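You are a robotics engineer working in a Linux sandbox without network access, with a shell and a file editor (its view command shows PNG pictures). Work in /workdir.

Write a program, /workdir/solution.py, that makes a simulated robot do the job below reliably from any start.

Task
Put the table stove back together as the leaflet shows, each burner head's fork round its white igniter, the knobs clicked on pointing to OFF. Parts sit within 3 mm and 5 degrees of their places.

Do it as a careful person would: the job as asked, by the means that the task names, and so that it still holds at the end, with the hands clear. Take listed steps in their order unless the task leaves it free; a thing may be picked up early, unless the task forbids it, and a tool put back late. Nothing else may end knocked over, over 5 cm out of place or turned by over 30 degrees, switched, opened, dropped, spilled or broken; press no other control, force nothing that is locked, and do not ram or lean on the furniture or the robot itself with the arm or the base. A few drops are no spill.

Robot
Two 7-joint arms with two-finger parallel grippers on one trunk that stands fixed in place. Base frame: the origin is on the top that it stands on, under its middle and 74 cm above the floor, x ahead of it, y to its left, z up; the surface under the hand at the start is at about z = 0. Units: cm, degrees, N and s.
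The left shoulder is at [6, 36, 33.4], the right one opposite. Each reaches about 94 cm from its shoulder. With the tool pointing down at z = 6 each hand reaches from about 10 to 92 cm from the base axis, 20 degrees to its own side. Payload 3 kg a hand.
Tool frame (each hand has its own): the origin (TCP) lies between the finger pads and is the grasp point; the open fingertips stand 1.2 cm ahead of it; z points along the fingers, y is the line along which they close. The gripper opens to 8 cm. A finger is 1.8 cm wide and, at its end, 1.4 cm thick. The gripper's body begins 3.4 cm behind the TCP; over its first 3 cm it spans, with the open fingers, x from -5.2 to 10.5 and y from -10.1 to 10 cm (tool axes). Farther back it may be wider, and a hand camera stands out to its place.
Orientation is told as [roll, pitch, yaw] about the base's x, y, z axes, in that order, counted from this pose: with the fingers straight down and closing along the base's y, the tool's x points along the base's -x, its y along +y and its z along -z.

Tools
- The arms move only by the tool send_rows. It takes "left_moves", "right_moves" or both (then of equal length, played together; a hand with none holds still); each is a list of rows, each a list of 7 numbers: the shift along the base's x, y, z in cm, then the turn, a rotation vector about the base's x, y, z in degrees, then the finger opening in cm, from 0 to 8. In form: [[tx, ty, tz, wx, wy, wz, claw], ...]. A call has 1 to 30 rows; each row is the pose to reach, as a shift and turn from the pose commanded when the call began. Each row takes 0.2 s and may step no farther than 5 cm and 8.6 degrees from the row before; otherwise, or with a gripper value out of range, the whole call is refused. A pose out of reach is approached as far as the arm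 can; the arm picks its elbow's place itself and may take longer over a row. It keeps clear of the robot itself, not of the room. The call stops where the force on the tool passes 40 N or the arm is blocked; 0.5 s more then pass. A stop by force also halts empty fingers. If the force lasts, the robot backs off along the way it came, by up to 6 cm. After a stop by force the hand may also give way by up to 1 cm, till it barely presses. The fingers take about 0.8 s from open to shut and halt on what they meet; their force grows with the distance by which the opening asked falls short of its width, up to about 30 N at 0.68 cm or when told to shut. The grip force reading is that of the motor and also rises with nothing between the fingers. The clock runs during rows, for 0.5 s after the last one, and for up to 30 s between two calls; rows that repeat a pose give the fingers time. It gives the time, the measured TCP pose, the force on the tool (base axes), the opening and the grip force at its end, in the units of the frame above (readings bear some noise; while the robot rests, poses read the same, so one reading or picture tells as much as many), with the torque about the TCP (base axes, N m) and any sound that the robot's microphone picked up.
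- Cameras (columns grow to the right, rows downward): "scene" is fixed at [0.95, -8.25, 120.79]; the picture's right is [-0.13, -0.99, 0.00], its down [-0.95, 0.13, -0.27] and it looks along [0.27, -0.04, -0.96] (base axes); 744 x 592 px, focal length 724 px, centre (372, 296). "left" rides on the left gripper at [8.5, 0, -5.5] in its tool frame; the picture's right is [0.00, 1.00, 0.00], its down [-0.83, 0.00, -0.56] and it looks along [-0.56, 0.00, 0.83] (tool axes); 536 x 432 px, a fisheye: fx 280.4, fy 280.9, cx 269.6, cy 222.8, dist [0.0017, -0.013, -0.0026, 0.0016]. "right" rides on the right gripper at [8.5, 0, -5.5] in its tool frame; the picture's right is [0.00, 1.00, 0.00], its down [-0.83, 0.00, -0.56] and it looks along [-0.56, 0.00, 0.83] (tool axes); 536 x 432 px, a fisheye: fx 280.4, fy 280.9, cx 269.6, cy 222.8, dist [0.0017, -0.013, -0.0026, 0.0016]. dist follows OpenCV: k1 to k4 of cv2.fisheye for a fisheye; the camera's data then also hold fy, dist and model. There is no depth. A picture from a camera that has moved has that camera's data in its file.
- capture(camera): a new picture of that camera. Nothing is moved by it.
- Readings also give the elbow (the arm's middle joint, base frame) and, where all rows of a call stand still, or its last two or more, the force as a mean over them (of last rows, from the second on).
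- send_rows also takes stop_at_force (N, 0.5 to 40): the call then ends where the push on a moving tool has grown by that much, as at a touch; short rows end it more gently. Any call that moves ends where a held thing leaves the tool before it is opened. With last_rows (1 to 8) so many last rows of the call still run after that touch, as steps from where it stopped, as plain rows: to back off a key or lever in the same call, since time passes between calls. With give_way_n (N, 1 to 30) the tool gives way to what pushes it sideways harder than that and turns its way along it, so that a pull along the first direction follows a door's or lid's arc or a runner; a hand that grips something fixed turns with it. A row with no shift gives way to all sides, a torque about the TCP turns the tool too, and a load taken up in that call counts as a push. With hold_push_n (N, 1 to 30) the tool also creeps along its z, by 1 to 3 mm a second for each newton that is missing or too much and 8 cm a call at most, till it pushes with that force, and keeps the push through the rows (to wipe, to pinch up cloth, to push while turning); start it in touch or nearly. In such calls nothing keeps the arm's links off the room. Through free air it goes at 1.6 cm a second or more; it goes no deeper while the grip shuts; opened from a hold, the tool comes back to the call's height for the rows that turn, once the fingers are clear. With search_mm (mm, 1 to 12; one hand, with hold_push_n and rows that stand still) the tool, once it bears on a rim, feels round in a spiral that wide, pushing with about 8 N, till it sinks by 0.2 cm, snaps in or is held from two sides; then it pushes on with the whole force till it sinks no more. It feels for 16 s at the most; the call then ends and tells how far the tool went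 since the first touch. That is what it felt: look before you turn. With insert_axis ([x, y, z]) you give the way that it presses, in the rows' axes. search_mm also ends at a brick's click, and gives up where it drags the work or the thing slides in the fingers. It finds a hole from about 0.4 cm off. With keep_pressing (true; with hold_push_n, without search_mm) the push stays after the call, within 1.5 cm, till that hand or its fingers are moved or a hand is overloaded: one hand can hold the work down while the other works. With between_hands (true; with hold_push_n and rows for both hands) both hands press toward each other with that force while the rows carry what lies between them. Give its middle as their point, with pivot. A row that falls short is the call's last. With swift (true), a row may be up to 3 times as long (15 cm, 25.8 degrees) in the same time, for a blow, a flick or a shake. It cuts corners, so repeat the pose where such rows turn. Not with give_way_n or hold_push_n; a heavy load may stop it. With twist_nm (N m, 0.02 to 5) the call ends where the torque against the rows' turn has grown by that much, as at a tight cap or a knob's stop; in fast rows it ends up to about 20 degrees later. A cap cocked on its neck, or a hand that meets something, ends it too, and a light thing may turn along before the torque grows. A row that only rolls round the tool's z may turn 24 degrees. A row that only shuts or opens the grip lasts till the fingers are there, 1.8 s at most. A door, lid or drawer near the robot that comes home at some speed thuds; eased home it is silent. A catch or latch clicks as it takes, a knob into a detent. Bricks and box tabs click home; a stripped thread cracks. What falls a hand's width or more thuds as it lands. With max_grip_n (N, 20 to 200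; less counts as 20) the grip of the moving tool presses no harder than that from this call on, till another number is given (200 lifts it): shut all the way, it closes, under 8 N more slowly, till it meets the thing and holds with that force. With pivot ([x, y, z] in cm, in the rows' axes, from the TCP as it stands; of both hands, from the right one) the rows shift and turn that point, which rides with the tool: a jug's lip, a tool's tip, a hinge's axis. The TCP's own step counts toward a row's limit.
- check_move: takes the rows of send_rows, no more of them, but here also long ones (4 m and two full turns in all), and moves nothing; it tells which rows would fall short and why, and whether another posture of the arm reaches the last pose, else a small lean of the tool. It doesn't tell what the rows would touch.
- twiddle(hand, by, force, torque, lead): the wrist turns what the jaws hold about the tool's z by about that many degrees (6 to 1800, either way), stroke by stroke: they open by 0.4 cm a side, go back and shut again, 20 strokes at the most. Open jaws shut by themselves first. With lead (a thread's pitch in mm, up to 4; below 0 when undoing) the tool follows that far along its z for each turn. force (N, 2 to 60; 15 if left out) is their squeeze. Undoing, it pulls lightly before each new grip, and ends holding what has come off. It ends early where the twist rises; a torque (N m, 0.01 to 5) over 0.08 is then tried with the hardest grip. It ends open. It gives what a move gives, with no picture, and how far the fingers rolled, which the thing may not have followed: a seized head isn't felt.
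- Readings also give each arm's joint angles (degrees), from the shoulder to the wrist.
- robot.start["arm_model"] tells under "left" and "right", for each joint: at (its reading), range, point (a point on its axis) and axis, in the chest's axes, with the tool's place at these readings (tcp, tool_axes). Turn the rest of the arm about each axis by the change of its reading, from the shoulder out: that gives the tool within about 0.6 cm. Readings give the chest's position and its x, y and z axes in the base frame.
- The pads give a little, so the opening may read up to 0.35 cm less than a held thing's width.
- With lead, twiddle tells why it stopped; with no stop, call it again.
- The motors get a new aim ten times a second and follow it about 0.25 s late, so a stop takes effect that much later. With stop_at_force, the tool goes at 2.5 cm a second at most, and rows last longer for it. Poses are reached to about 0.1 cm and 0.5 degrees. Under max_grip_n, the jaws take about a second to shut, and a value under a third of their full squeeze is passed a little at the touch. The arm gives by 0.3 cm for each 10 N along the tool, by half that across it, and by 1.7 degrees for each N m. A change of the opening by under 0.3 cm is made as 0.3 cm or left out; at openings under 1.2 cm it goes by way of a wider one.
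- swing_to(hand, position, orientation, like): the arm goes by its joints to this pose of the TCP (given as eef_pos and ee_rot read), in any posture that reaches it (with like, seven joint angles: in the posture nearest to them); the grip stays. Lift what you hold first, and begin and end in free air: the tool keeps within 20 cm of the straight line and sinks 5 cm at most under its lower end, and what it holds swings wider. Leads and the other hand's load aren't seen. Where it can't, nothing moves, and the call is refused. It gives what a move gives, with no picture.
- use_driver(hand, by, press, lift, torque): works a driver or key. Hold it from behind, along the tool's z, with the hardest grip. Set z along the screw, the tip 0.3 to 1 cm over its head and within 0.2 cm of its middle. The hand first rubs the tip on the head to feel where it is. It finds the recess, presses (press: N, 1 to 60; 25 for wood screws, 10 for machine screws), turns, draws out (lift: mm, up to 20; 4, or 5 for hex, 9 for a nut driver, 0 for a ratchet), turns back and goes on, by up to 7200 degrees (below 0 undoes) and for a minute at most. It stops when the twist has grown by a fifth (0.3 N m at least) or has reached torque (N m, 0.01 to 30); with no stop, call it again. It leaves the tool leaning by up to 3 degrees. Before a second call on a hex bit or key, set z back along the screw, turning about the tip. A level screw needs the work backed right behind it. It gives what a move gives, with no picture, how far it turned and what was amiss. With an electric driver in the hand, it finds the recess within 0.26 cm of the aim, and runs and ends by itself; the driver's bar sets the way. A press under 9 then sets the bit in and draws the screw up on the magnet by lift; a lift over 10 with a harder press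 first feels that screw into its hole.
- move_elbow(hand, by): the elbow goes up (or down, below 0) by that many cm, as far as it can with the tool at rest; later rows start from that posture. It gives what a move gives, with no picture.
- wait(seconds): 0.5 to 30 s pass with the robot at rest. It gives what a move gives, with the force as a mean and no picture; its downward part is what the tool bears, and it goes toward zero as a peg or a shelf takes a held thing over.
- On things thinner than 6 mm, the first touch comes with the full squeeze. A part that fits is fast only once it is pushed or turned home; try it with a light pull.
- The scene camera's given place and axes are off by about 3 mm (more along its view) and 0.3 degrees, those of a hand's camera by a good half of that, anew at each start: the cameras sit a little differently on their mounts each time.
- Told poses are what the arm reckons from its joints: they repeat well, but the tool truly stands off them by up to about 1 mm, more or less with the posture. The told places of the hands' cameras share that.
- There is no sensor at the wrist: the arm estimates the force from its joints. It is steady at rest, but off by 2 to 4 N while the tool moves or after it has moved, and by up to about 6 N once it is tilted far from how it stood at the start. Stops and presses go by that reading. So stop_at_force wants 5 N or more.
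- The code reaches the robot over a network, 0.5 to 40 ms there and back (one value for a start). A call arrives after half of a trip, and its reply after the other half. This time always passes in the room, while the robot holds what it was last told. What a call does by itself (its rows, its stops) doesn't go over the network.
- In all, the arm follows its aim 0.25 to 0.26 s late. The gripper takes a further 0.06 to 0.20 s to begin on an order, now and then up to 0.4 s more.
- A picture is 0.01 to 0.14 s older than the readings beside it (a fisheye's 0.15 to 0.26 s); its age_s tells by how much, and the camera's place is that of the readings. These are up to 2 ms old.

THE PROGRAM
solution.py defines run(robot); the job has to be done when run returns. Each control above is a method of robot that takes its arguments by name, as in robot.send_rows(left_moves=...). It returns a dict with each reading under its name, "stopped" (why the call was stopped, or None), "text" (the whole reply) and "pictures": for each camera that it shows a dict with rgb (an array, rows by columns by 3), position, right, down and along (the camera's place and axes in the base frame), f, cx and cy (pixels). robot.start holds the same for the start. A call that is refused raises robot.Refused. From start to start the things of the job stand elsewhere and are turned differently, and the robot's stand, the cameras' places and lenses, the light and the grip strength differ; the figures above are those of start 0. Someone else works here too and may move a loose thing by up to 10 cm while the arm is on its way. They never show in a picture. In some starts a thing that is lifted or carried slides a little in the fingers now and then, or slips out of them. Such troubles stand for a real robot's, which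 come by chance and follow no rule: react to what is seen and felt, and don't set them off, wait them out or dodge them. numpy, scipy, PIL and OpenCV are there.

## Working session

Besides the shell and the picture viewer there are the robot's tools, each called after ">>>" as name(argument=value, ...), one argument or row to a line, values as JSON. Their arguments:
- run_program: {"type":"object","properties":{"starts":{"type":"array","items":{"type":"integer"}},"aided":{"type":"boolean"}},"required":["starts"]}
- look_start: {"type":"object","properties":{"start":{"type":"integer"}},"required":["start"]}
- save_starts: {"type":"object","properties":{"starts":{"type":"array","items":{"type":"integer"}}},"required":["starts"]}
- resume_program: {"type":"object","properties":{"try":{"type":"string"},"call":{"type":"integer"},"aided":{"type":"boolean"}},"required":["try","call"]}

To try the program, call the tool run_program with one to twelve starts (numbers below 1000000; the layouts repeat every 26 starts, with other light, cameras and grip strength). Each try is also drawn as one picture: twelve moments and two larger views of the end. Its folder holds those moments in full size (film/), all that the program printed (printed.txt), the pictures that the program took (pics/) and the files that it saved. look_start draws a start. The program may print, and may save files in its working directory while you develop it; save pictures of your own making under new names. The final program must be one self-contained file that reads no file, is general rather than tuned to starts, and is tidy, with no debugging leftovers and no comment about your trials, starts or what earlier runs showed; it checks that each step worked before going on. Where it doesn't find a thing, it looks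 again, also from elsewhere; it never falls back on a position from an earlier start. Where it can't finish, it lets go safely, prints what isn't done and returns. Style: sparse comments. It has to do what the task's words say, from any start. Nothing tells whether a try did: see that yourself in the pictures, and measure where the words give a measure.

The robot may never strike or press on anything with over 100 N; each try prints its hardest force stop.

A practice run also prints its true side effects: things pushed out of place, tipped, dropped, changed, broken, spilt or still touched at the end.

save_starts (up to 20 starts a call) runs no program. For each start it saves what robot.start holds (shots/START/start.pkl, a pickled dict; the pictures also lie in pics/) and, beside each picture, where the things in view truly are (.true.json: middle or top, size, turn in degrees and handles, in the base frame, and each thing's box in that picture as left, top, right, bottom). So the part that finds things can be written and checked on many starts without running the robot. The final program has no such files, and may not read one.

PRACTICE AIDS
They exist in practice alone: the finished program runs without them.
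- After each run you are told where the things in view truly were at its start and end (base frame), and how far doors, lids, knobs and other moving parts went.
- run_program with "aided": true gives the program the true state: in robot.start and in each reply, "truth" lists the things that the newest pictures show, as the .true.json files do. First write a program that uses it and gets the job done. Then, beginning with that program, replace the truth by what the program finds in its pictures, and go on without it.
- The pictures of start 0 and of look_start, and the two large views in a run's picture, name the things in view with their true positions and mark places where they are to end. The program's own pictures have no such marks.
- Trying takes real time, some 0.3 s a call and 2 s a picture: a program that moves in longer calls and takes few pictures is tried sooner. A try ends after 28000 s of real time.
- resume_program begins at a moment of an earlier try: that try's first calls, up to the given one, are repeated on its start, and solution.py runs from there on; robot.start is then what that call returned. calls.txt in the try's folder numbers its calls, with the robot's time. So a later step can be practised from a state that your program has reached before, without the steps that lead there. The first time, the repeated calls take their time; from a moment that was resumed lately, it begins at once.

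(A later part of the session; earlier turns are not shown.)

View /tmp/m.png

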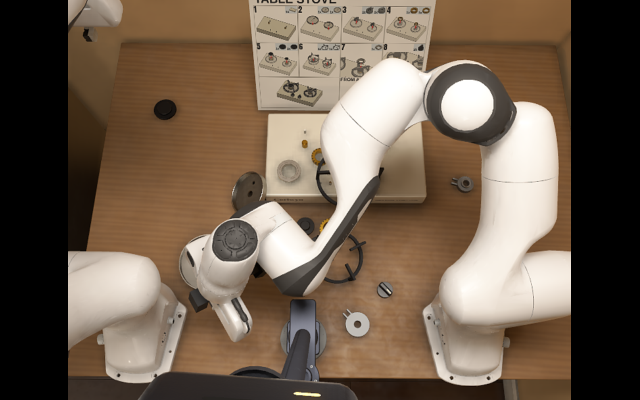

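```bash
cd /workdir/dev && wc -l p*.py dbg.py && cat build.sh && cat p1_base.py p1v_vision.py
```

```text
  104 p1_base.py
  296 p1v_vision.py
  114 p2_parts.py
   31 p2_shapes.py
  147 p2f_find.py
  248 p3_arm.py
   75 p4_hand.py
  441 p5_job.py
   70 dbg.py
 1526 total
#!/bin/bash
cd /workdir/dev
cat p1_base.py p1v_vision.py p2_parts.py p2f_find.py p3_arm.py p4_hand.py p5_job.py "$@" > ../solution.py
python3 -c "import ast;ast.parse(open('/workdir/solution.py').read())"
"""Put the table stove together in the leaflet's order. Units: cm, degrees, N."""
from itertools import product

import cv2
import numpy as np
from scipy.optimize import linear_sum_assignment
from scipy.spatial.transform import Rotation

DOWN = np.diag([-1.0, 1.0, -1.0, 1.0])
UP = np.array([0.0, 0.0, 1.0])
TIP = 1.2


class Trouble(Exception):
    """A step did not work out."""


class Refusal(Trouble):
    """The robot would not make a move."""


class Slip(Trouble):
    """The load is no longer in the fingers."""


# ---------------------------------------------------------------- geometry

def about(axis, angle):
    c, s = np.cos(np.radians(angle)), np.sin(np.radians(angle))
    i, j = (axis + 1) % 3, (axis + 2) % 3
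    m = np.zeros(np.shape(c) + (3, 3))
    m[..., axis, axis], m[..., i, i], m[..., j, j], m[..., j, i], m[..., i, j] = 1, c, c, s, -s
    return m


def frame(place=(0, 0, 0), turn=None):
    t = np.eye(4)
    t[:3, 3] = place
    if turn is not None:
        t[:3, :3] = turn
    return t


def flat(x, y, z=0.0, yaw=0.0):
    return frame((x, y, z), about(2, yaw))


def hand_pose(x, y, z, yaw=0.0, lean=0.0):
    return frame((x, y, z), about(2, yaw) @ about(1, -lean)) @ DOWN


def raised(t, height):
    return flat(0, 0, height) @ t


def apply(t, points):
    return np.asarray(points, float) @ t[:3, :3].T + t[:3, 3]


def inverse(t):
    return frame(-t[:3, 3] @ t[:3, :3], t[:3, :3].T)


def nudge(v):
    return frame(v[:3], Rotation.from_rotvec(v[3:6], degrees=True).as_matrix())


def turn_vector(m):
    return Rotation.from_matrix(m[:3, :3]).as_rotvec(degrees=True)


def yaw_of(t):
    return np.degrees(np.arctan2(t[1, 0], t[0, 0]))


def tilt_of(t):
    return np.degrees(np.arccos(min(1.0, t[2, 2])))


def wrap(angle, period=360):
    return (angle + period / 2) % period - period / 2


def norm(v):
    return np.linalg.norm(v, axis=-1)


def unit(v):
    return v / (norm(v)[..., None] + 1e-12)


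def dot(a, b):
    return (a * b).sum(-1)


def apart(a, b):
    return norm(a[:2, 3] - b[:2, 3])


def circle(radius, z, count):
    a = np.arange(count) * 2 * np.pi / count
    return np.stack([radius * np.cos(a), radius * np.sin(a), np.full(count, float(z))], 1)


# ---------------------------------------------------------------- shapes and their edges in pictures

def density(sight):
    """Edge points to the centimetre."""
    return np.clip(80 / norm(sight), 2.8, 8)


class Ring:
    """An upright tube. Without wall thickness it is just a bore."""

    def __init__(self, inner, outer, bottom, top, bevel=0.0, x=0.0, y=0.0):
        self.inner, self.outer, self.bottom, self.top, self.bevel = inner, outer, bottom, top, bevel
        self.middle = np.array([x, y, 0.0])

    def edges(self, eye):
        """Rows of point, the two faces' normals, bevel."""
        rows, dense = [], density(eye - self.middle - self.top * UP)
        for radius, out in ((self.inner, -1), (self.outer, 1)):
            if radius <= (self.inner if out > 0 else 0):
                continue
            radial = circle(1, 0, 10 + int(6.3 * radius * dense))
            for z, up in ((self.top, 1), (self.bottom, -1)):
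                rows.append(np.column_stack([self.middle + radius * radial + z * UP, out * radial, 0 * radial + up * UP,
                                             np.full(len(radial), self.bevel * (out > 0 and up > 0))]))
        away = (eye - self.middle) * (1, 1, 0)
        if self.inner < self.outer < norm(away):
            for side in (1, -1):
                turn = side * np.degrees(np.arccos(self.outer / norm(away)))
                at, front, back = (about(2, turn + side * a) @ unit(away) for a in (0, -45, 45))
                for z in np.linspace(self.bottom, self.top - self.bevel, 3 + int((self.top - self.bottom) * dense))[1:-1]:
                    rows.append([*(self.middle + self.outer * at + z * UP), *front, *back, 0])
        return np.vstack(rows)

    def hides(self, points, rays, margin):
        if self.inner >= self.outer:
            return np.zeros(len(points), bool)
        p, d = (points - self.middle)[:, :2], rays[:, :2]
        ends = (np.array([[self.bottom - margin], [self.top + margin]]) - points[:, 2]) / (rays[:, 2] + 1e-9)
        a, b = np.maximum(ends.min(0), 0), np.minimum(ends.max(0), 1)
        near, first, last = (norm(p + t[:, None] * d) for t in (np.clip(-dot(p, d) / (dot(d, d) + 1e-9), a, b), a, b))
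        return (a < b) & (near < self.outer + margin) & (np.maximum(first, last) > self.inner - margin)


class Box:
    def __init__(self, xs, ys, zs, bevel=0.0, yaw=0.0):
        self.bounds, self.bevel, self.turn = np.sort([xs, ys, zs]).T, bevel, about(2, yaw)

    def edges(self, eye):
        rows, dense = [], density(eye - self.turn @ self.bounds.mean(0))
        for i, a, b in product(range(3), (0, 1), (0, 1)):
            j, k = (i + 1) % 3, (i + 2) % 3
            low, high = self.bounds[:, i] + (self.bevel, -self.bevel)
            along = np.linspace(low, high, 2 + min(int((high - low) * dense), 70))[1:-1]
            row = np.zeros((len(along), 10))
            row[:, i], row[:, j], row[:, k] = along, self.bounds[a, j], self.bounds[b, k]
            row[:, 3 + j], row[:, 6 + k] = 2 * a - 1, 2 * b - 1
            row[:, 9] = self.bevel * (row[:, 5] + row[:, 8] >= 0)
            rows.append(row)
        rows = np.vstack(rows)
        return np.column_stack([(rows[:, :9].reshape(-1, 3, 3) @ self.turn.T).reshape(-1, 9), rows[:, 9]])

    def hides(self, points, rays, margin):
        ends = (self.bounds + [[-margin], [margin]] - (points @ self.turn)[:, None]) / (rays @ self.turn + 1e-9)[:, None]
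        return np.maximum(ends.min(1).max(1), 0) < np.minimum(ends.max(1).min(1), 1)


def corners(shape):
    return np.vstack([solid.edges(30 * UP) for solid in shape])[:, :3]


def blocked(points, ends, things, margin):
    """Which of the lines from the points to their ends pass through one of the things (shape and pose)."""
    hit = np.zeros(len(points), bool)
    for shape, pose in things:
        start, end = apply(inverse(pose), points), apply(inverse(pose), ends)
        for solid in shape:
            hit |= solid.hides(start, end - start, margin)
    return hit


def outline(shape, eye, only=None):
    """Points of a shape's edges as they show from the eye, their directions and how much they count."""
    rows = np.vstack([solid.edges(eye) for solid in only or shape])
    corner, one, two, bevel = rows[:, :3], rows[:, 3:6], rows[:, 6:9], rows[:, 9:]
    along, ray = np.cross(one, two), unit(eye - corner)
    facing = (dot(one, ray) > 0.02).astype(int) + (dot(two, ray) > 0.02)
    grazing = unit(np.cross(along, ray))
    grazing *= np.sign(dot(grazing, one + two))[:, None]
    normal = np.where(facing[:, None] == 1, grazing, unit((one + two) * (1 + UP * (bevel > 0.3))))
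    points = corner + bevel * (normal - one - two)
    weight = np.choose(facing, (0.0, 1.0, 0.4)) * (abs(dot(along, ray)) < 0.97)
    lifted = corner + 0.02 * normal
    for solid in shape:
        weight[solid.hides(lifted, eye - lifted, -0.015)] = 0
    return points, along, weight


def gripper_shape(gap):
    half = gap / 2
    return [Box((-2.6, 2.6), (-10.3, 10.3), (-12, -3.3))] + [
        Box((-x, x), (side * (half + a), side * (half + b)), zs) for side in (1, -1)
        for x, a, b, zs in ((0.88, -0.05, 1.4, (-0.8, 1.2)), (0.75, 0.8, 2, (-1.7, -0.3)), (0.9, 1.3, 2.8, (-3.4, -1.4)))]


def edge_tensor(image):
    gx, gy = (cv2.Sobel(image, -1, *d, scale=1 / 8) for d in ((1, 0), (0, 1)))
    return np.dstack([dot(gx, gx), dot(gx, gy), dot(gy, gy)])


def edge_field(tensor, blur, faint):
    """The edge at each pixel as a vector: twice its normal's angle, and its certainty."""
    xx, xy, yy = np.moveaxis(cv2.GaussianBlur(tensor, (0, 0), blur), -1, 0)
    return np.dstack([xx - yy, 2 * xy]) / (xx + yy + faint ** 2)[..., None]


def doubled(normal):
    return np.stack([normal[..., 0] ** 2 - normal[..., 1] ** 2, 2 * normal[..., 0] * normal[..., 1]], -1)


def camera_pose(picture):
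    axes = np.column_stack([picture[k] for k in ("right", "down", "along")])
    return frame(picture["position"], Rotation.from_matrix(axes).as_matrix())


class View:
    """A picture from a hand's camera."""

    def __init__(self, picture, hand):
        self.hand, self.tool = hand, hand.pose
        self.centre, self.focal = np.array([picture["cx"], picture["cy"]]), np.array([picture["f"], picture["fy"]])
        self.bend = np.append(picture["dist"][::-1], 1)
        self.screens = [(gripper_shape(hand.gap), self.tool)]
        self.image = cv2.GaussianBlur(np.asarray(picture["rgb"], np.float32) / 255, (0, 0), 0.7)
        self.tensor = edge_tensor(self.image)
        self.grain = np.sqrt(np.median(self.tensor[60:280, 100:-100, ::2].sum(-1)))
        self.faint = 1.5 * self.grain + 0.002
        self.fields = {}

    @property
    def camera(self):
        return self.tool @ self.hand.mount

    def pixels(self, seen):
        """Where points, given in the camera's frame, lie in the picture."""
        r = norm(seen[..., :2]) + 1e-9
        angle = np.arctan2(r, seen[..., 2])
        return self.centre + self.focal * seen[..., :2] * (angle * np.polyval(self.bend, angle ** 2) / r)[..., None]

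    def project(self, points):
        return self.pixels(apply(inverse(self.camera), points))

    def inside(self, pixels):
        size = np.array(self.image.shape[1::-1])
        return ((pixels > 4) & (pixels < size - 5)).all(-1) & (norm(pixels - self.centre) < 0.52 * size[0])

    def scale(self, point):
        """Pixels to the centimetre at a point."""
        return self.focal[0] / norm(point - self.camera[:3, 3])

    def sees(self, points, screens=()):
        hidden = blocked(points, self.camera[:3, 3], self.screens + list(screens), 0.08)
        return self.inside(self.project(points)) & ~hidden

    def field(self, blur):
        if blur not in self.fields:
            self.fields[blur] = edge_field(self.tensor, blur, self.faint)
        return self.fields[blur]


def sample(image, pixels):
    where = pixels.reshape(-1, pixels.shape[-2], 2).astype(np.float32)
    return cv2.remap(image, where, None, cv2.INTER_LINEAR).reshape(pixels.shape[:-1] + image.shape[2:])


class Trace:
    """The edges of a shape that a view should show, with the shape near the given pose."""

    def __init__(self, view, shape, pose, screens=(), most=900, only=None):
        points, along, weight = outline(shape, apply(inverse(pose), view.camera[:3, 3]), only)
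        whole = weight.sum()
        keep = np.flatnonzero((weight > 0) & view.sees(apply(pose, points), screens))
        self.share = weight[keep].sum() / (whole + 1e-9)
        keep = keep[np.linspace(0, len(keep) - 1, min(most, len(keep))).astype(int)]
        self.view, self.points, self.along, self.weight = view, points[keep], along[keep], weight[keep]

    def lines(self, relative):
        """Pixels and normals of the edges, for poses of the shape in the camera's frame."""
        turn, place = np.swapaxes(relative[..., :3, :3], -1, -2), relative[..., None, :3, 3]
        pixels = self.view.pixels(self.points @ turn + place)
        ahead = unit(self.view.pixels((self.points + 0.01 * self.along) @ turn + place) - pixels)
        return pixels, ahead[..., ::-1] * (1, -1)

    def scores(self, poses, blur=0.8):
        """How well the picture's edges agree with each pose, from 0 to 1."""
        if len(self.points) < 8:
            return np.zeros(poses.shape[:-2])
        pixels, normal = self.lines(inverse(self.view.camera) @ poses)
        return dot(sample(self.view.field(blur), pixels), doubled(normal)) @ self.weight / self.weight.sum()

    def snap(self, relative, reach):
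        """Tie each point to the likeliest edge within reach pixels."""
        pixels, self.normal = self.lines(relative)
        self.found, self.trust = pixels, np.zeros(len(pixels))
        if len(pixels):
            steps = np.arange(-reach - 1, reach + 1.1, 0.5)
            line = pixels[:, None] + steps[:, None] * self.normal[:, None]
            side = (self.normal[:, ::-1] * (1.2, -1.2))[:, None]
            colour = sum(sample(self.view.image, line + k * side) for k in (-1, 0, 1)) / 3
            slope = norm(colour[:, 2:] - colour[:, :-2])
            before, at, after, steps = slope[:, :-2], slope[:, 1:-1], slope[:, 2:], steps[2:-2]
            trust = ((at >= before) & (at > after)) * at ** 2 / (at ** 2 + self.view.faint ** 2)
            best = np.arange(len(at)), (trust * at ** 0.3 * np.exp(-(steps / reach) ** 2)).argmax(1)
            fine = 0.25 * (before - after)[best] / np.minimum((before - 2 * at + after)[best], -1e-9)
            self.found = pixels + (steps[best[1]] + fine.clip(-0.25, 0.25))[:, None] * self.normal
            self.trust = trust[best] * self.weight

    def misses(self, relative):
        return dot(self.view.pixels(apply(relative, self.points)) - self.found, self.normal)


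def adjust(traces, relatives, spread, start, reaches, snap=True):
    """Fit the numbers v, from which relatives(v) makes each trace's pose in its camera's frame, to the edges."""
    spread, v = np.asarray(spread, float), np.array(start, float)
    free = np.flatnonzero(spread)

    def misses(v):
        return np.concatenate([trace.misses(relative) for trace, relative in zip(traces, relatives(v))])

    for reach in reaches:
        for trace, relative in zip(traces, relatives(v)):
            if snap:
                trace.snap(relative, reach)
        trust, miss = np.concatenate([trace.trust for trace in traces]), misses(v)
        slope = np.column_stack([(misses(v + 1e-3 * np.eye(len(v))[i]) - miss) / 1e-3 for i in free])
        step, prior = np.zeros(len(free)), spread[free] ** -2
        for _ in range(6):
            weighted = slope.T * trust / (1 + ((miss + slope @ step) / (0.3 * reach)) ** 2) * 0.3
            step = -np.linalg.solve(weighted @ slope + np.diag(prior), weighted @ miss + prior * v[free])
        v[free] += step
    return v


def refine(views, shape, pose, spread, screens=(), start=np.zeros(6), reaches=(3, 2, 1.5, 1.5), tail=np.eye(4)):
    """Fit a shape that lies at pose @ tail; spread tells how far the pose may be off. Gives its place and score."""
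    traces = [Trace(view, shape, pose @ nudge(start) @ tail, screens) for view in views]
    v = adjust(traces, lambda v: [inverse(view.camera) @ pose @ nudge(v) @ tail for view in views],
               spread, start, reaches)
    pose = pose @ nudge(v) @ tail
    counts = [trace.weight.sum() + 1e-9 for trace in traces]
    return pose, np.average([trace.scores(pose) for trace in traces], weights=counts)


def grid(*axes):
    """All combinations of steps; each axis is (how far either way, step)."""
    steps = [np.arange(-int(far / step), int(far / step) + 1) * step for far, step in axes]
    return np.stack(np.meshgrid(*steps, indexing="ij"), -1).reshape(-1, len(axes))


def nudges(v):
    poses = np.tile(np.eye(4), (len(v), 1, 1))
    poses[:, :3, 3], poses[:, :3, :3] = v[:, :3], Rotation.from_rotvec(v[:, 3:], degrees=True).as_matrix()
    return poses


def search(view, shape, pose, far, screens=()):
    """The shift of a shape, within far, at which its edges show best."""
    trace = Trace(view, shape, pose, screens, 150)
    v = np.pad(grid(*[(far, 1.2 / view.scale(pose[:3, 3]))] * 2), ((0, 0), (0, 4)))
    return v[(trace.scores(pose @ nudges(v)) - 0.05 * (norm(v) / far) ** 2).argmax()]


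def hunt(views, shape, pose, spread, screens=(), tail=np.eye(4)):
    """Like refine, but from the best of many guesses."""
    chance, spread, fits = np.random.default_rng(0), np.array(spread, float), []
    guesses = chance.normal(size=(2500, 6)) * spread * chance.uniform(0, 2, (2500, 1))
    traces = [Trace(view, shape, pose @ tail, screens, 100) for view in views]
    fine = max(view.scale((pose @ tail)[:3, 3]) for view in views) / 20

    def ranked(v, traces, blur):
        scores = sum(trace.scores(pose @ nudges(v) @ tail, blur) for trace in traces) / len(traces)
        return v[np.argsort(0.02 * norm(v / (spread + 1e-9)) - scores)]

    guesses, starts = ranked(guesses, traces, 3 if fine > 0.8 else 2), [np.zeros(6)]
    while len(guesses) and len(starts) < 6:
        starts.append(guesses[0])
        guesses = guesses[norm((guesses - guesses[0]) / (spread + 1e-9)) > 1]
    for v in starts:
        if v.any():
            traces = [Trace(view, shape, pose @ nudge(v) @ tail, screens, 100) for view in views]
            for blur, part in ((2, 0.3), (2, 0.15), (1.3, 0.08)):
                v = ranked(v + chance.normal(size=(250, 6)) * spread * part * chance.random((250, 1)), traces, blur)[0]
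        found, score = refine(views, shape, pose, spread, screens, v, tail=tail)
        fits.append((score - 0.02 * norm(v / (spread + 1e-9)) - 0.04 * v.any(), found, score))
    return max(fits, key=lambda fit: fit[0])[1:]
```

```bash
cd /workdir/dev && cat p2_parts.py p2f_find.py
```

```text
# ---------------------------------------------------------------- the stove and its parts
# A part's frame has its origin under its middle and x towards its igniter hole, fork or pointer.
# The stove's frame has its origin on the table, x towards its back.

STOVE_X, STOVE_Y, TOP = 11.0, 19.0, 6.0
BURNERS = {"large": (2.7, 6.55, 9.7), "small": (2.0, 5.25, -10.3)}
JET_X, SPINDLE_X, SPINDLE_Y = 2.0, -8.0, 3.6
BODY = [Box((-STOVE_X, STOVE_X), (-STOVE_Y, STOVE_Y), (0.8, TOP), 0.6)]
JETS = [Ring(0, 0.7, TOP, TOP + 1.7, 0, JET_X, y) for head, pan, y in BURNERS.values()]
IGNITERS = [Ring(0, 0.26, TOP, TOP + 1.45, 0, JET_X + head + 0.8, y) for head, pan, y in BURNERS.values()]
SPINDLES = [Ring(0, 0.3, TOP, TOP + 1.33, 0.3, SPINDLE_X, y) for y in (SPINDLE_Y, -SPINDLE_Y)]
STOVE = BODY + JETS + IGNITERS
SHEET, SHEET_LEAN = [Box((0, 0.05), (-21, 21), (0.3, 29.7))], frame(turn=about(1, 27))
ALL_ROUND = range(0, 360, 15)
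DETOUR = 30


class Grip:
    """A way to take a part: the hand is turned by angle, its fingertips meet at site, width apart.
    With a drawback of DETOUR it only serves to bring the part to where it can be taken better."""

    def __init__(self, angle, site, width, drawback=0.0, base=np.eye(4)):
        self.angle, self.site, self.width, self.drawback, self.base = angle, site, width, drawback, base
        self.opening = min(8.0, max(2.4, width + 1.5))

    def tool(self, lean):
        x, y, z = self.site
        c, s = np.cos(np.radians(lean)), np.sin(np.radians(lean))
        return self.base @ flat(0, 0, 0, self.angle) @ hand_pose(x - 0.8 * s, y, z + 0.9 * abs(s) + TIP * c, 0, lean)


class Part:
    """body is what is round about a part, key what shows how it is turned; it is alike again after period degrees.
    fell tells where it was last dropped, if it was."""

    def __init__(self, name, kind, seat, grips, body, key=(), period=0):
        self.name, self.kind, self.seat, self.grips = name, kind, seat, grips
        self.body, self.key, self.shape, self.period = body, list(key), body + list(key), period
        self.corners = corners(self.shape)
        self.radius, self.height = norm(self.corners[:, :2]).max(), self.corners[:, 2].max()
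        self.rim = max(body, key=lambda ring: ring.outer)
        self.middle = flat(0, 0, (self.rim.bottom + self.rim.top) / 2)
        self.pose, self.fitted, self.fell = None, False, None

    def bottom(self, pose):
        return apply(pose, self.corners)[:, 2].min()

    def post(self):
        """An upright cylinder round the part: x, y, radius, top."""
        points, middle = apply(self.pose, self.corners), (self.pose @ self.middle)[:2, 3]
        return (*middle, norm(points[:, :2] - middle).max(), points[:, 2].max())

    def balls(self):
        ring = np.vstack([circle(self.radius - 0.9, 0.8, int(self.radius * 3)), [(0, 0, 0.8)]])
        return np.column_stack([ring, np.full(len(ring), 1.1)])

    def righting_grips(self):
        """Grips across a small part that lies on its side or upside down."""
        if tilt_of(self.pose) < 25 or self.rim.outer > 3.5:
            return []
        (x, y, z), axis = (self.pose @ self.middle)[:3, 3], self.pose[:3, 2]
        level = flat(x, y, max(self.bottom(self.pose), z - 1), np.degrees(np.arctan2(axis[1], axis[0])))
        return [Grip(angle, (0, 0, 0.12), 2 * self.rim.outer, DETOUR, inverse(self.pose) @ level) for angle in ALL_ROUND
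                if abs(about(2, angle)[:, 1] @ level[:3, :3].T @ axis) < 0.2]


def across(radius, z, drawback=0):
    return [Grip(angle, (0, 0, z), 2 * radius, drawback) for angle in ALL_ROUND]


def low_or_high(radius):
    return across(radius, 0.12) + across(radius, 0.6, 8)


def burner_parts(size):
    head, pan, y = BURNERS[size]

    def part(title, kind, z, *more):
        return Part(f"{size} {title}", kind, flat(JET_X, y, TOP + z), *more)

    # A finger right beside the igniter hole would hide it from the camera.
    rim = [Grip(a, (0, s * (pan - 0.13), 0.36), 0.26, max(0, 3 - abs(wrap(a + 50 * s)) / 25))
           for a in ALL_ROUND for s in (1, -1)]
    dish = [Ring(pan - 0.26, pan, 0, 1.4), Ring(0.82, pan - 0.26, 0, 0.3)]
    forked = [Grip(a + b, (0, 0, 0.12), 2 * head, (180 - a) / 90) for a in (180, 0) for b in range(-30, 31, 15)]
    forked += [Grip(s * 90, (0, -s * 0.65, 0.12), 2 * head + 1.3, 3 if pan - head > 3.5 else DETOUR) for s in (1, -1)]
    forked += across(head - 0.87, 1.35, DETOUR)
    fork = [Box((head - 0.2, head + 1.27), (s * 0.45, s * 0.8), (0, 0.88)) for s in (1, -1)]
    by_prong = [Grip(a, (s * (head + 1.7), 0, 3.4), 0.56, s + 1) for a in range(45, 360, 90) for s in (-1, 1)]
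    prongs = [Box((inner, pan + 1.03), (-0.28, 0.28), zs, yaw=yaw) for yaw in range(45, 360, 90)
              for inner, zs in ((pan + 0.45, (0.78, 4.15)), (head + 0.35, (4.15, 5.2)))]
    return [
        part("drip pan", "pan", 0, rim, dish, [Ring(0.43, 0.43, 0, 0.3, x=head + 0.8)], 360),
        part("burner head", "head", 0.3, forked,
             [Ring(0.78, head - 0.03, 0, 1.27), Ring(0.78, head - 0.87, 1.27, 1.8)], fork, 360),
        part("flame crown", "crown", 1.6, low_or_high(head + 0.1), [Ring(head - 0.7, head + 0.07, 0, 1.2, 0.03)]),
        part("burner cap", "cap", 2.2, low_or_high(head + 0.2),
             [Ring(0, head + 0.19, 0.6, 1.4, 0.33), Ring(0, head - 0.9, 0, 0.6)]),
        part("pan support", "support", 0, by_prong, [Ring(pan + 0.25, pan + 0.92, 0, 0.78)], prongs, 90)]


def stove_parts():
    """The parts in the leaflet's order."""
    parts = [part for pair in zip(burner_parts("large"), burner_parts("small")) for part in pair]
    parts.append(Part("coffee pot ring", "ring", raised(parts[-1].seat, 4.5), low_or_high(2.8),
                      [Ring(1.77, 2.2, 0, 1.2), Ring(2.1, 2.78, 0.72, 1.14)]))
    by_fin = [Grip(a, (0, 0, z), 1.0, 4 * (z - 1.52)) for a in (0, 180) for z in (1.52, 2.0)]
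    by_fin += [Grip(a, (x, 0, 1.9), 1.0, DETOUR) for a in (0, 180) for x in (-1.2, 1.2)]
    by_skirt = across(1.8, 0.2, DETOUR) + across(1.8, 0.75, DETOUR + 2)
    fin = [Box((-1.72, 1.72), (-0.51, 0.51), (1.33, 2.8), 0.28), Box((0.1, 1.5), (-0.14, 0.14), (2.8, 2.82))]
    return parts + [Part("gas knob", "knob", flat(SPINDLE_X, y, TOP + 0.1), by_fin + by_skirt,
                         [Ring(0, 1.77, 0, 1.33, 0.06)], fin, 360) for y in (SPINDLE_Y, -SPINDLE_Y)]


# ---------------------------------------------------------------- finding things

def sweep(views, shape, pose, steps, blur, tail=np.eye(4), screens=()):
    """The best of the poses that steps along x, y and about z lead to, and its score."""
    poses = pose @ nudges(np.insert(steps, [2, 2, 2], 0, axis=1))
    scores, weights = 0, 1e-9
    for view in views:
        trace = Trace(view, shape, pose @ tail, screens, 120)
        scores = scores + trace.share * np.concatenate(
            [trace.scores(poses[i:i + 4000] @ tail, blur) for i in range(0, len(poses), 4000)])
        weights += trace.share
    return poses[scores.argmax()], scores.max() / weights


def find_stove(views, near, far, screens=()):
    pose, _ = sweep(views, BODY, near, grid((far[0], 1), (far[1], 1), (far[2], 4)), 3.5)
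    pose, _ = sweep(views, BODY + JETS, pose, grid((1.6, 0.2), (1.6, 0.2), (4, 1)), 1.3, screens=screens)
    return refine(views, BODY + JETS, pose, (1, 1, 0, 0, 0, 2), screens)


def find_leaflet(views, stove):
    """The middle of the leaflet's lower edge, x towards the back; unseen, it may be right behind the stove."""
    near = flat(*apply(stove, (STOVE_X + 6, 0, 0)))
    pose, score = sweep(views, SHEET, near, grid((5.5, 0.5), (9, 0.5), (8, 2)), 2, SHEET_LEAN, [(BODY, stove)])
    return pose if score > 0.3 else stove @ flat(STOVE_X + 2, 0)


def find_wall(views, within):
    """Where the table ends at the right, beyond y = within."""
    line = [Box((12, 66), (-1, 0), (-1, 0))]
    ys = np.arange(within, within - 45, -0.25)
    poses = nudges(np.outer(ys, np.eye(6)[1]))
    scores = np.mean([Trace(view, line, poses[60]).scores(poses, 1.3) for view in views], 0)
    return ys[np.argmax(scores > 0.8 * scores.max())] if scores.max() > 0.2 else within - 3


def round_spots(view, parts, z, screens):
    """Places where circles of the parts' sizes show, for parts that stand at height z."""
    step, eye = 0.15, view.camera[:3, 3]
    span = np.arange(-0.9 * (eye[2] - z) - 8, 0.9 * (eye[2] - z) + 8, step)
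    points = np.stack(np.broadcast_arrays(eye[0] + span, eye[1] + span[:, None], z + 1.1), -1)
    pixels = view.project(points)
    faint = 1.5 * view.faint * step * view.focal[0] / (eye[2] - z)
    field = edge_field(edge_tensor(sample(view.image, pixels)), 1, faint) * view.inside(pixels)[..., None]
    spots = []
    for part in parts:
        radius = max(ring.outer for ring in part.body) / step - 0.6
        offsets = np.stack(np.meshgrid(*[np.arange(-int(radius) - 3, int(radius) + 4)] * 2), -1)
        band = np.exp(-(norm(offsets) - radius) ** 2)
        kernel = doubled(unit(offsets)) * (band / band.sum())[..., None]
        score = sum(cv2.filter2D(field[..., i], -1, kernel[..., i]) for i in (0, 1))
        peaks = (score > 0.3) & (score == cv2.dilate(score, np.ones((11, 11))))
        seen = view.sees(points[peaks], screens)
        spots += [(s, part, flat(x, y, z)) for s, (x, y, _) in zip(score[peaks][seen], points[peaks][seen])]
    return spots


def colour(view, pose, points):
    return np.median(sample(view.image, view.project(apply(pose, points))), 0)


def turn_to_fit(view, part, pose, screens, far=180):
    """The pose turned about its own z, by far degrees at most, so that the part's key shows best."""
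    far = min(far, part.period / 2)
    yaws, scores = np.arange(-far, far, 1.5), []
    for group in np.array_split(yaws, len(yaws) // 31 + 1):
        trace = Trace(view, part.shape, pose @ flat(0, 0, 0, group.mean()), screens, 150, part.key)
        scores.append(trace.scores(pose @ nudges(np.outer(group, np.eye(6)[5]))) * trace.share ** 0.25)
    return pose @ flat(0, 0, 0, yaws[(np.concatenate(scores) - 0.02 * abs(yaws) / far).argmax()])


def settle(view, part, pose, spread, screens=(), tail=np.eye(4)):
    """Fit a part that may be shifted and tilted any way from pose @ tail. Gives its pose and score."""
    pose, score = hunt([view], part.shape, pose, spread, screens, tail)
    if part.period == 360:
        pose = turn_to_fit(view, part, pose, screens, 15)
        pose, score = refine([view], part.shape, pose, (0.05, 0.05, 0.05, 1, 1, 2), screens, reaches=(2, 1.5))
    return pose, score


def match(view, part, pose, far, screens):
    """Fit a part that stands within far of a pose, however it is turned. Gives its pose and score."""
    pose = pose @ nudge(search(view, part.body, pose, far, screens))
    if part.key:
        pose = turn_to_fit(view, part, pose, screens)
    spread = (0.3, 0.3, 0, 0, 0, 5 * bool(part.key))
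    pose, score = refine([view], part.shape, pose, spread, screens, reaches=(2, 1.5))
    if part.kind == "knob":
        stripe = np.linspace((0.5, 0, 2.82), (1.3, 0, 2.82), 5)
        if colour(view, pose, stripe)[0] < colour(view, pose, stripe * (-1, 1, 1))[0]:
            pose, score = refine([view], part.shape, pose @ flat(0, 0, 0, 180), spread, screens, reaches=(2, 1.5))
    return pose, score


def colour_suits(view, part, pose):
    """From 0.5 to 1: only the crowns are of brass."""
    _, green, blue = colour(view, pose, circle(part.body[0].outer - 0.45, part.body[0].top, 24))
    brass = np.clip(((green - blue) / (green + 0.03) - 0.2) / 0.2, 0, 1)
    return 1 - 0.5 * abs(brass - (part.kind == "crown"))


def find_parts(views, parts, screens):
    """Pose and score of each part that the views show on the table."""
    groups = []
    for _, part, pose in sorted((s for v in views for s in round_spots(v, parts, 0, screens)), key=lambda s: -s[0]):
        group = next((g for g in groups if apart(next(iter(g.values())), pose) < 2), None)
        if group is None:
            groups.append({part: pose})
        else:
            group.setdefault(part, pose)
    groups = groups[:len(parts) + 14]
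    scores = np.zeros((len(parts), len(groups)))
    for (i, part), (j, group) in product(enumerate(parts), enumerate(groups)):
        if part in group:
            pose = group[part]
            worth = np.array([v.scale(pose[:3, 3]) * Trace(v, part.body, pose, screens).share ** 2 for v in views])
            best = [k for k in np.argsort(-worth)[:2] if worth[k] > 2]
            fits = [match(views[k], part, pose, 0.6 + 0.15 * part.radius, screens) for k in best]
            if fits:
                marks = [score * colour_suits(views[k], part, pose) for k, (pose, score) in zip(best, fits)]
                group[part], scores[i, j] = fits[0][0], np.average(marks, weights=worth[best] ** 2)
                scores[i, j] += 0.3 * (part.pose is not None and apart(part.pose, group[part]) < 1)
    pairs = zip(*linear_sum_assignment(np.maximum(scores, 0.42), maximize=True))
    return {parts[i]: (groups[j][parts[i]], scores[i, j]) for i, j in pairs if scores[i, j] > 0.42}


def align_camera(hand, views, stove):
    """Fit how a hand's camera sits on its mount, from views of the stove. Gives the stove's pose and score."""
    def relatives(v):
        return [inverse(view.camera @ nudge(v)) @ stove @ nudge(v[6:]) @ nudge(v[12 + 6 * i:])
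                for i, view in enumerate(views)]

    traces, scores = [], []
    for view in views:
        pose, score = refine([view], STOVE, stove, (0.5, 0.5, 0.3, 0.4, 0.4, 1), start=search(view, STOVE, stove, 1.5),
                             reaches=(6, 4, 3, 2, 1.5))
        traces.append(Trace(view, STOVE, pose))
        traces[-1].snap(inverse(view.camera) @ pose, 2)
        scores.append(score)
    spread = [0.3] * 3 + [0.15] * 3 + [0.5, 0.5, 0.02, 0.03, 0.03, 1] + [0.03, 0.03, 0.01, 0.04, 0.04, 0.04] * len(views)
    v = adjust(traces, relatives, spread, np.zeros(len(spread)), (30,), snap=False)
    v = adjust(traces, relatives, spread, v, (2, 1.5, 1.5))
    if min(scores) > 0.5:
        hand.mount = hand.mount @ nudge(v)
    return stove @ flat(*v[6:8], 0, v[11]), min(scores)
```

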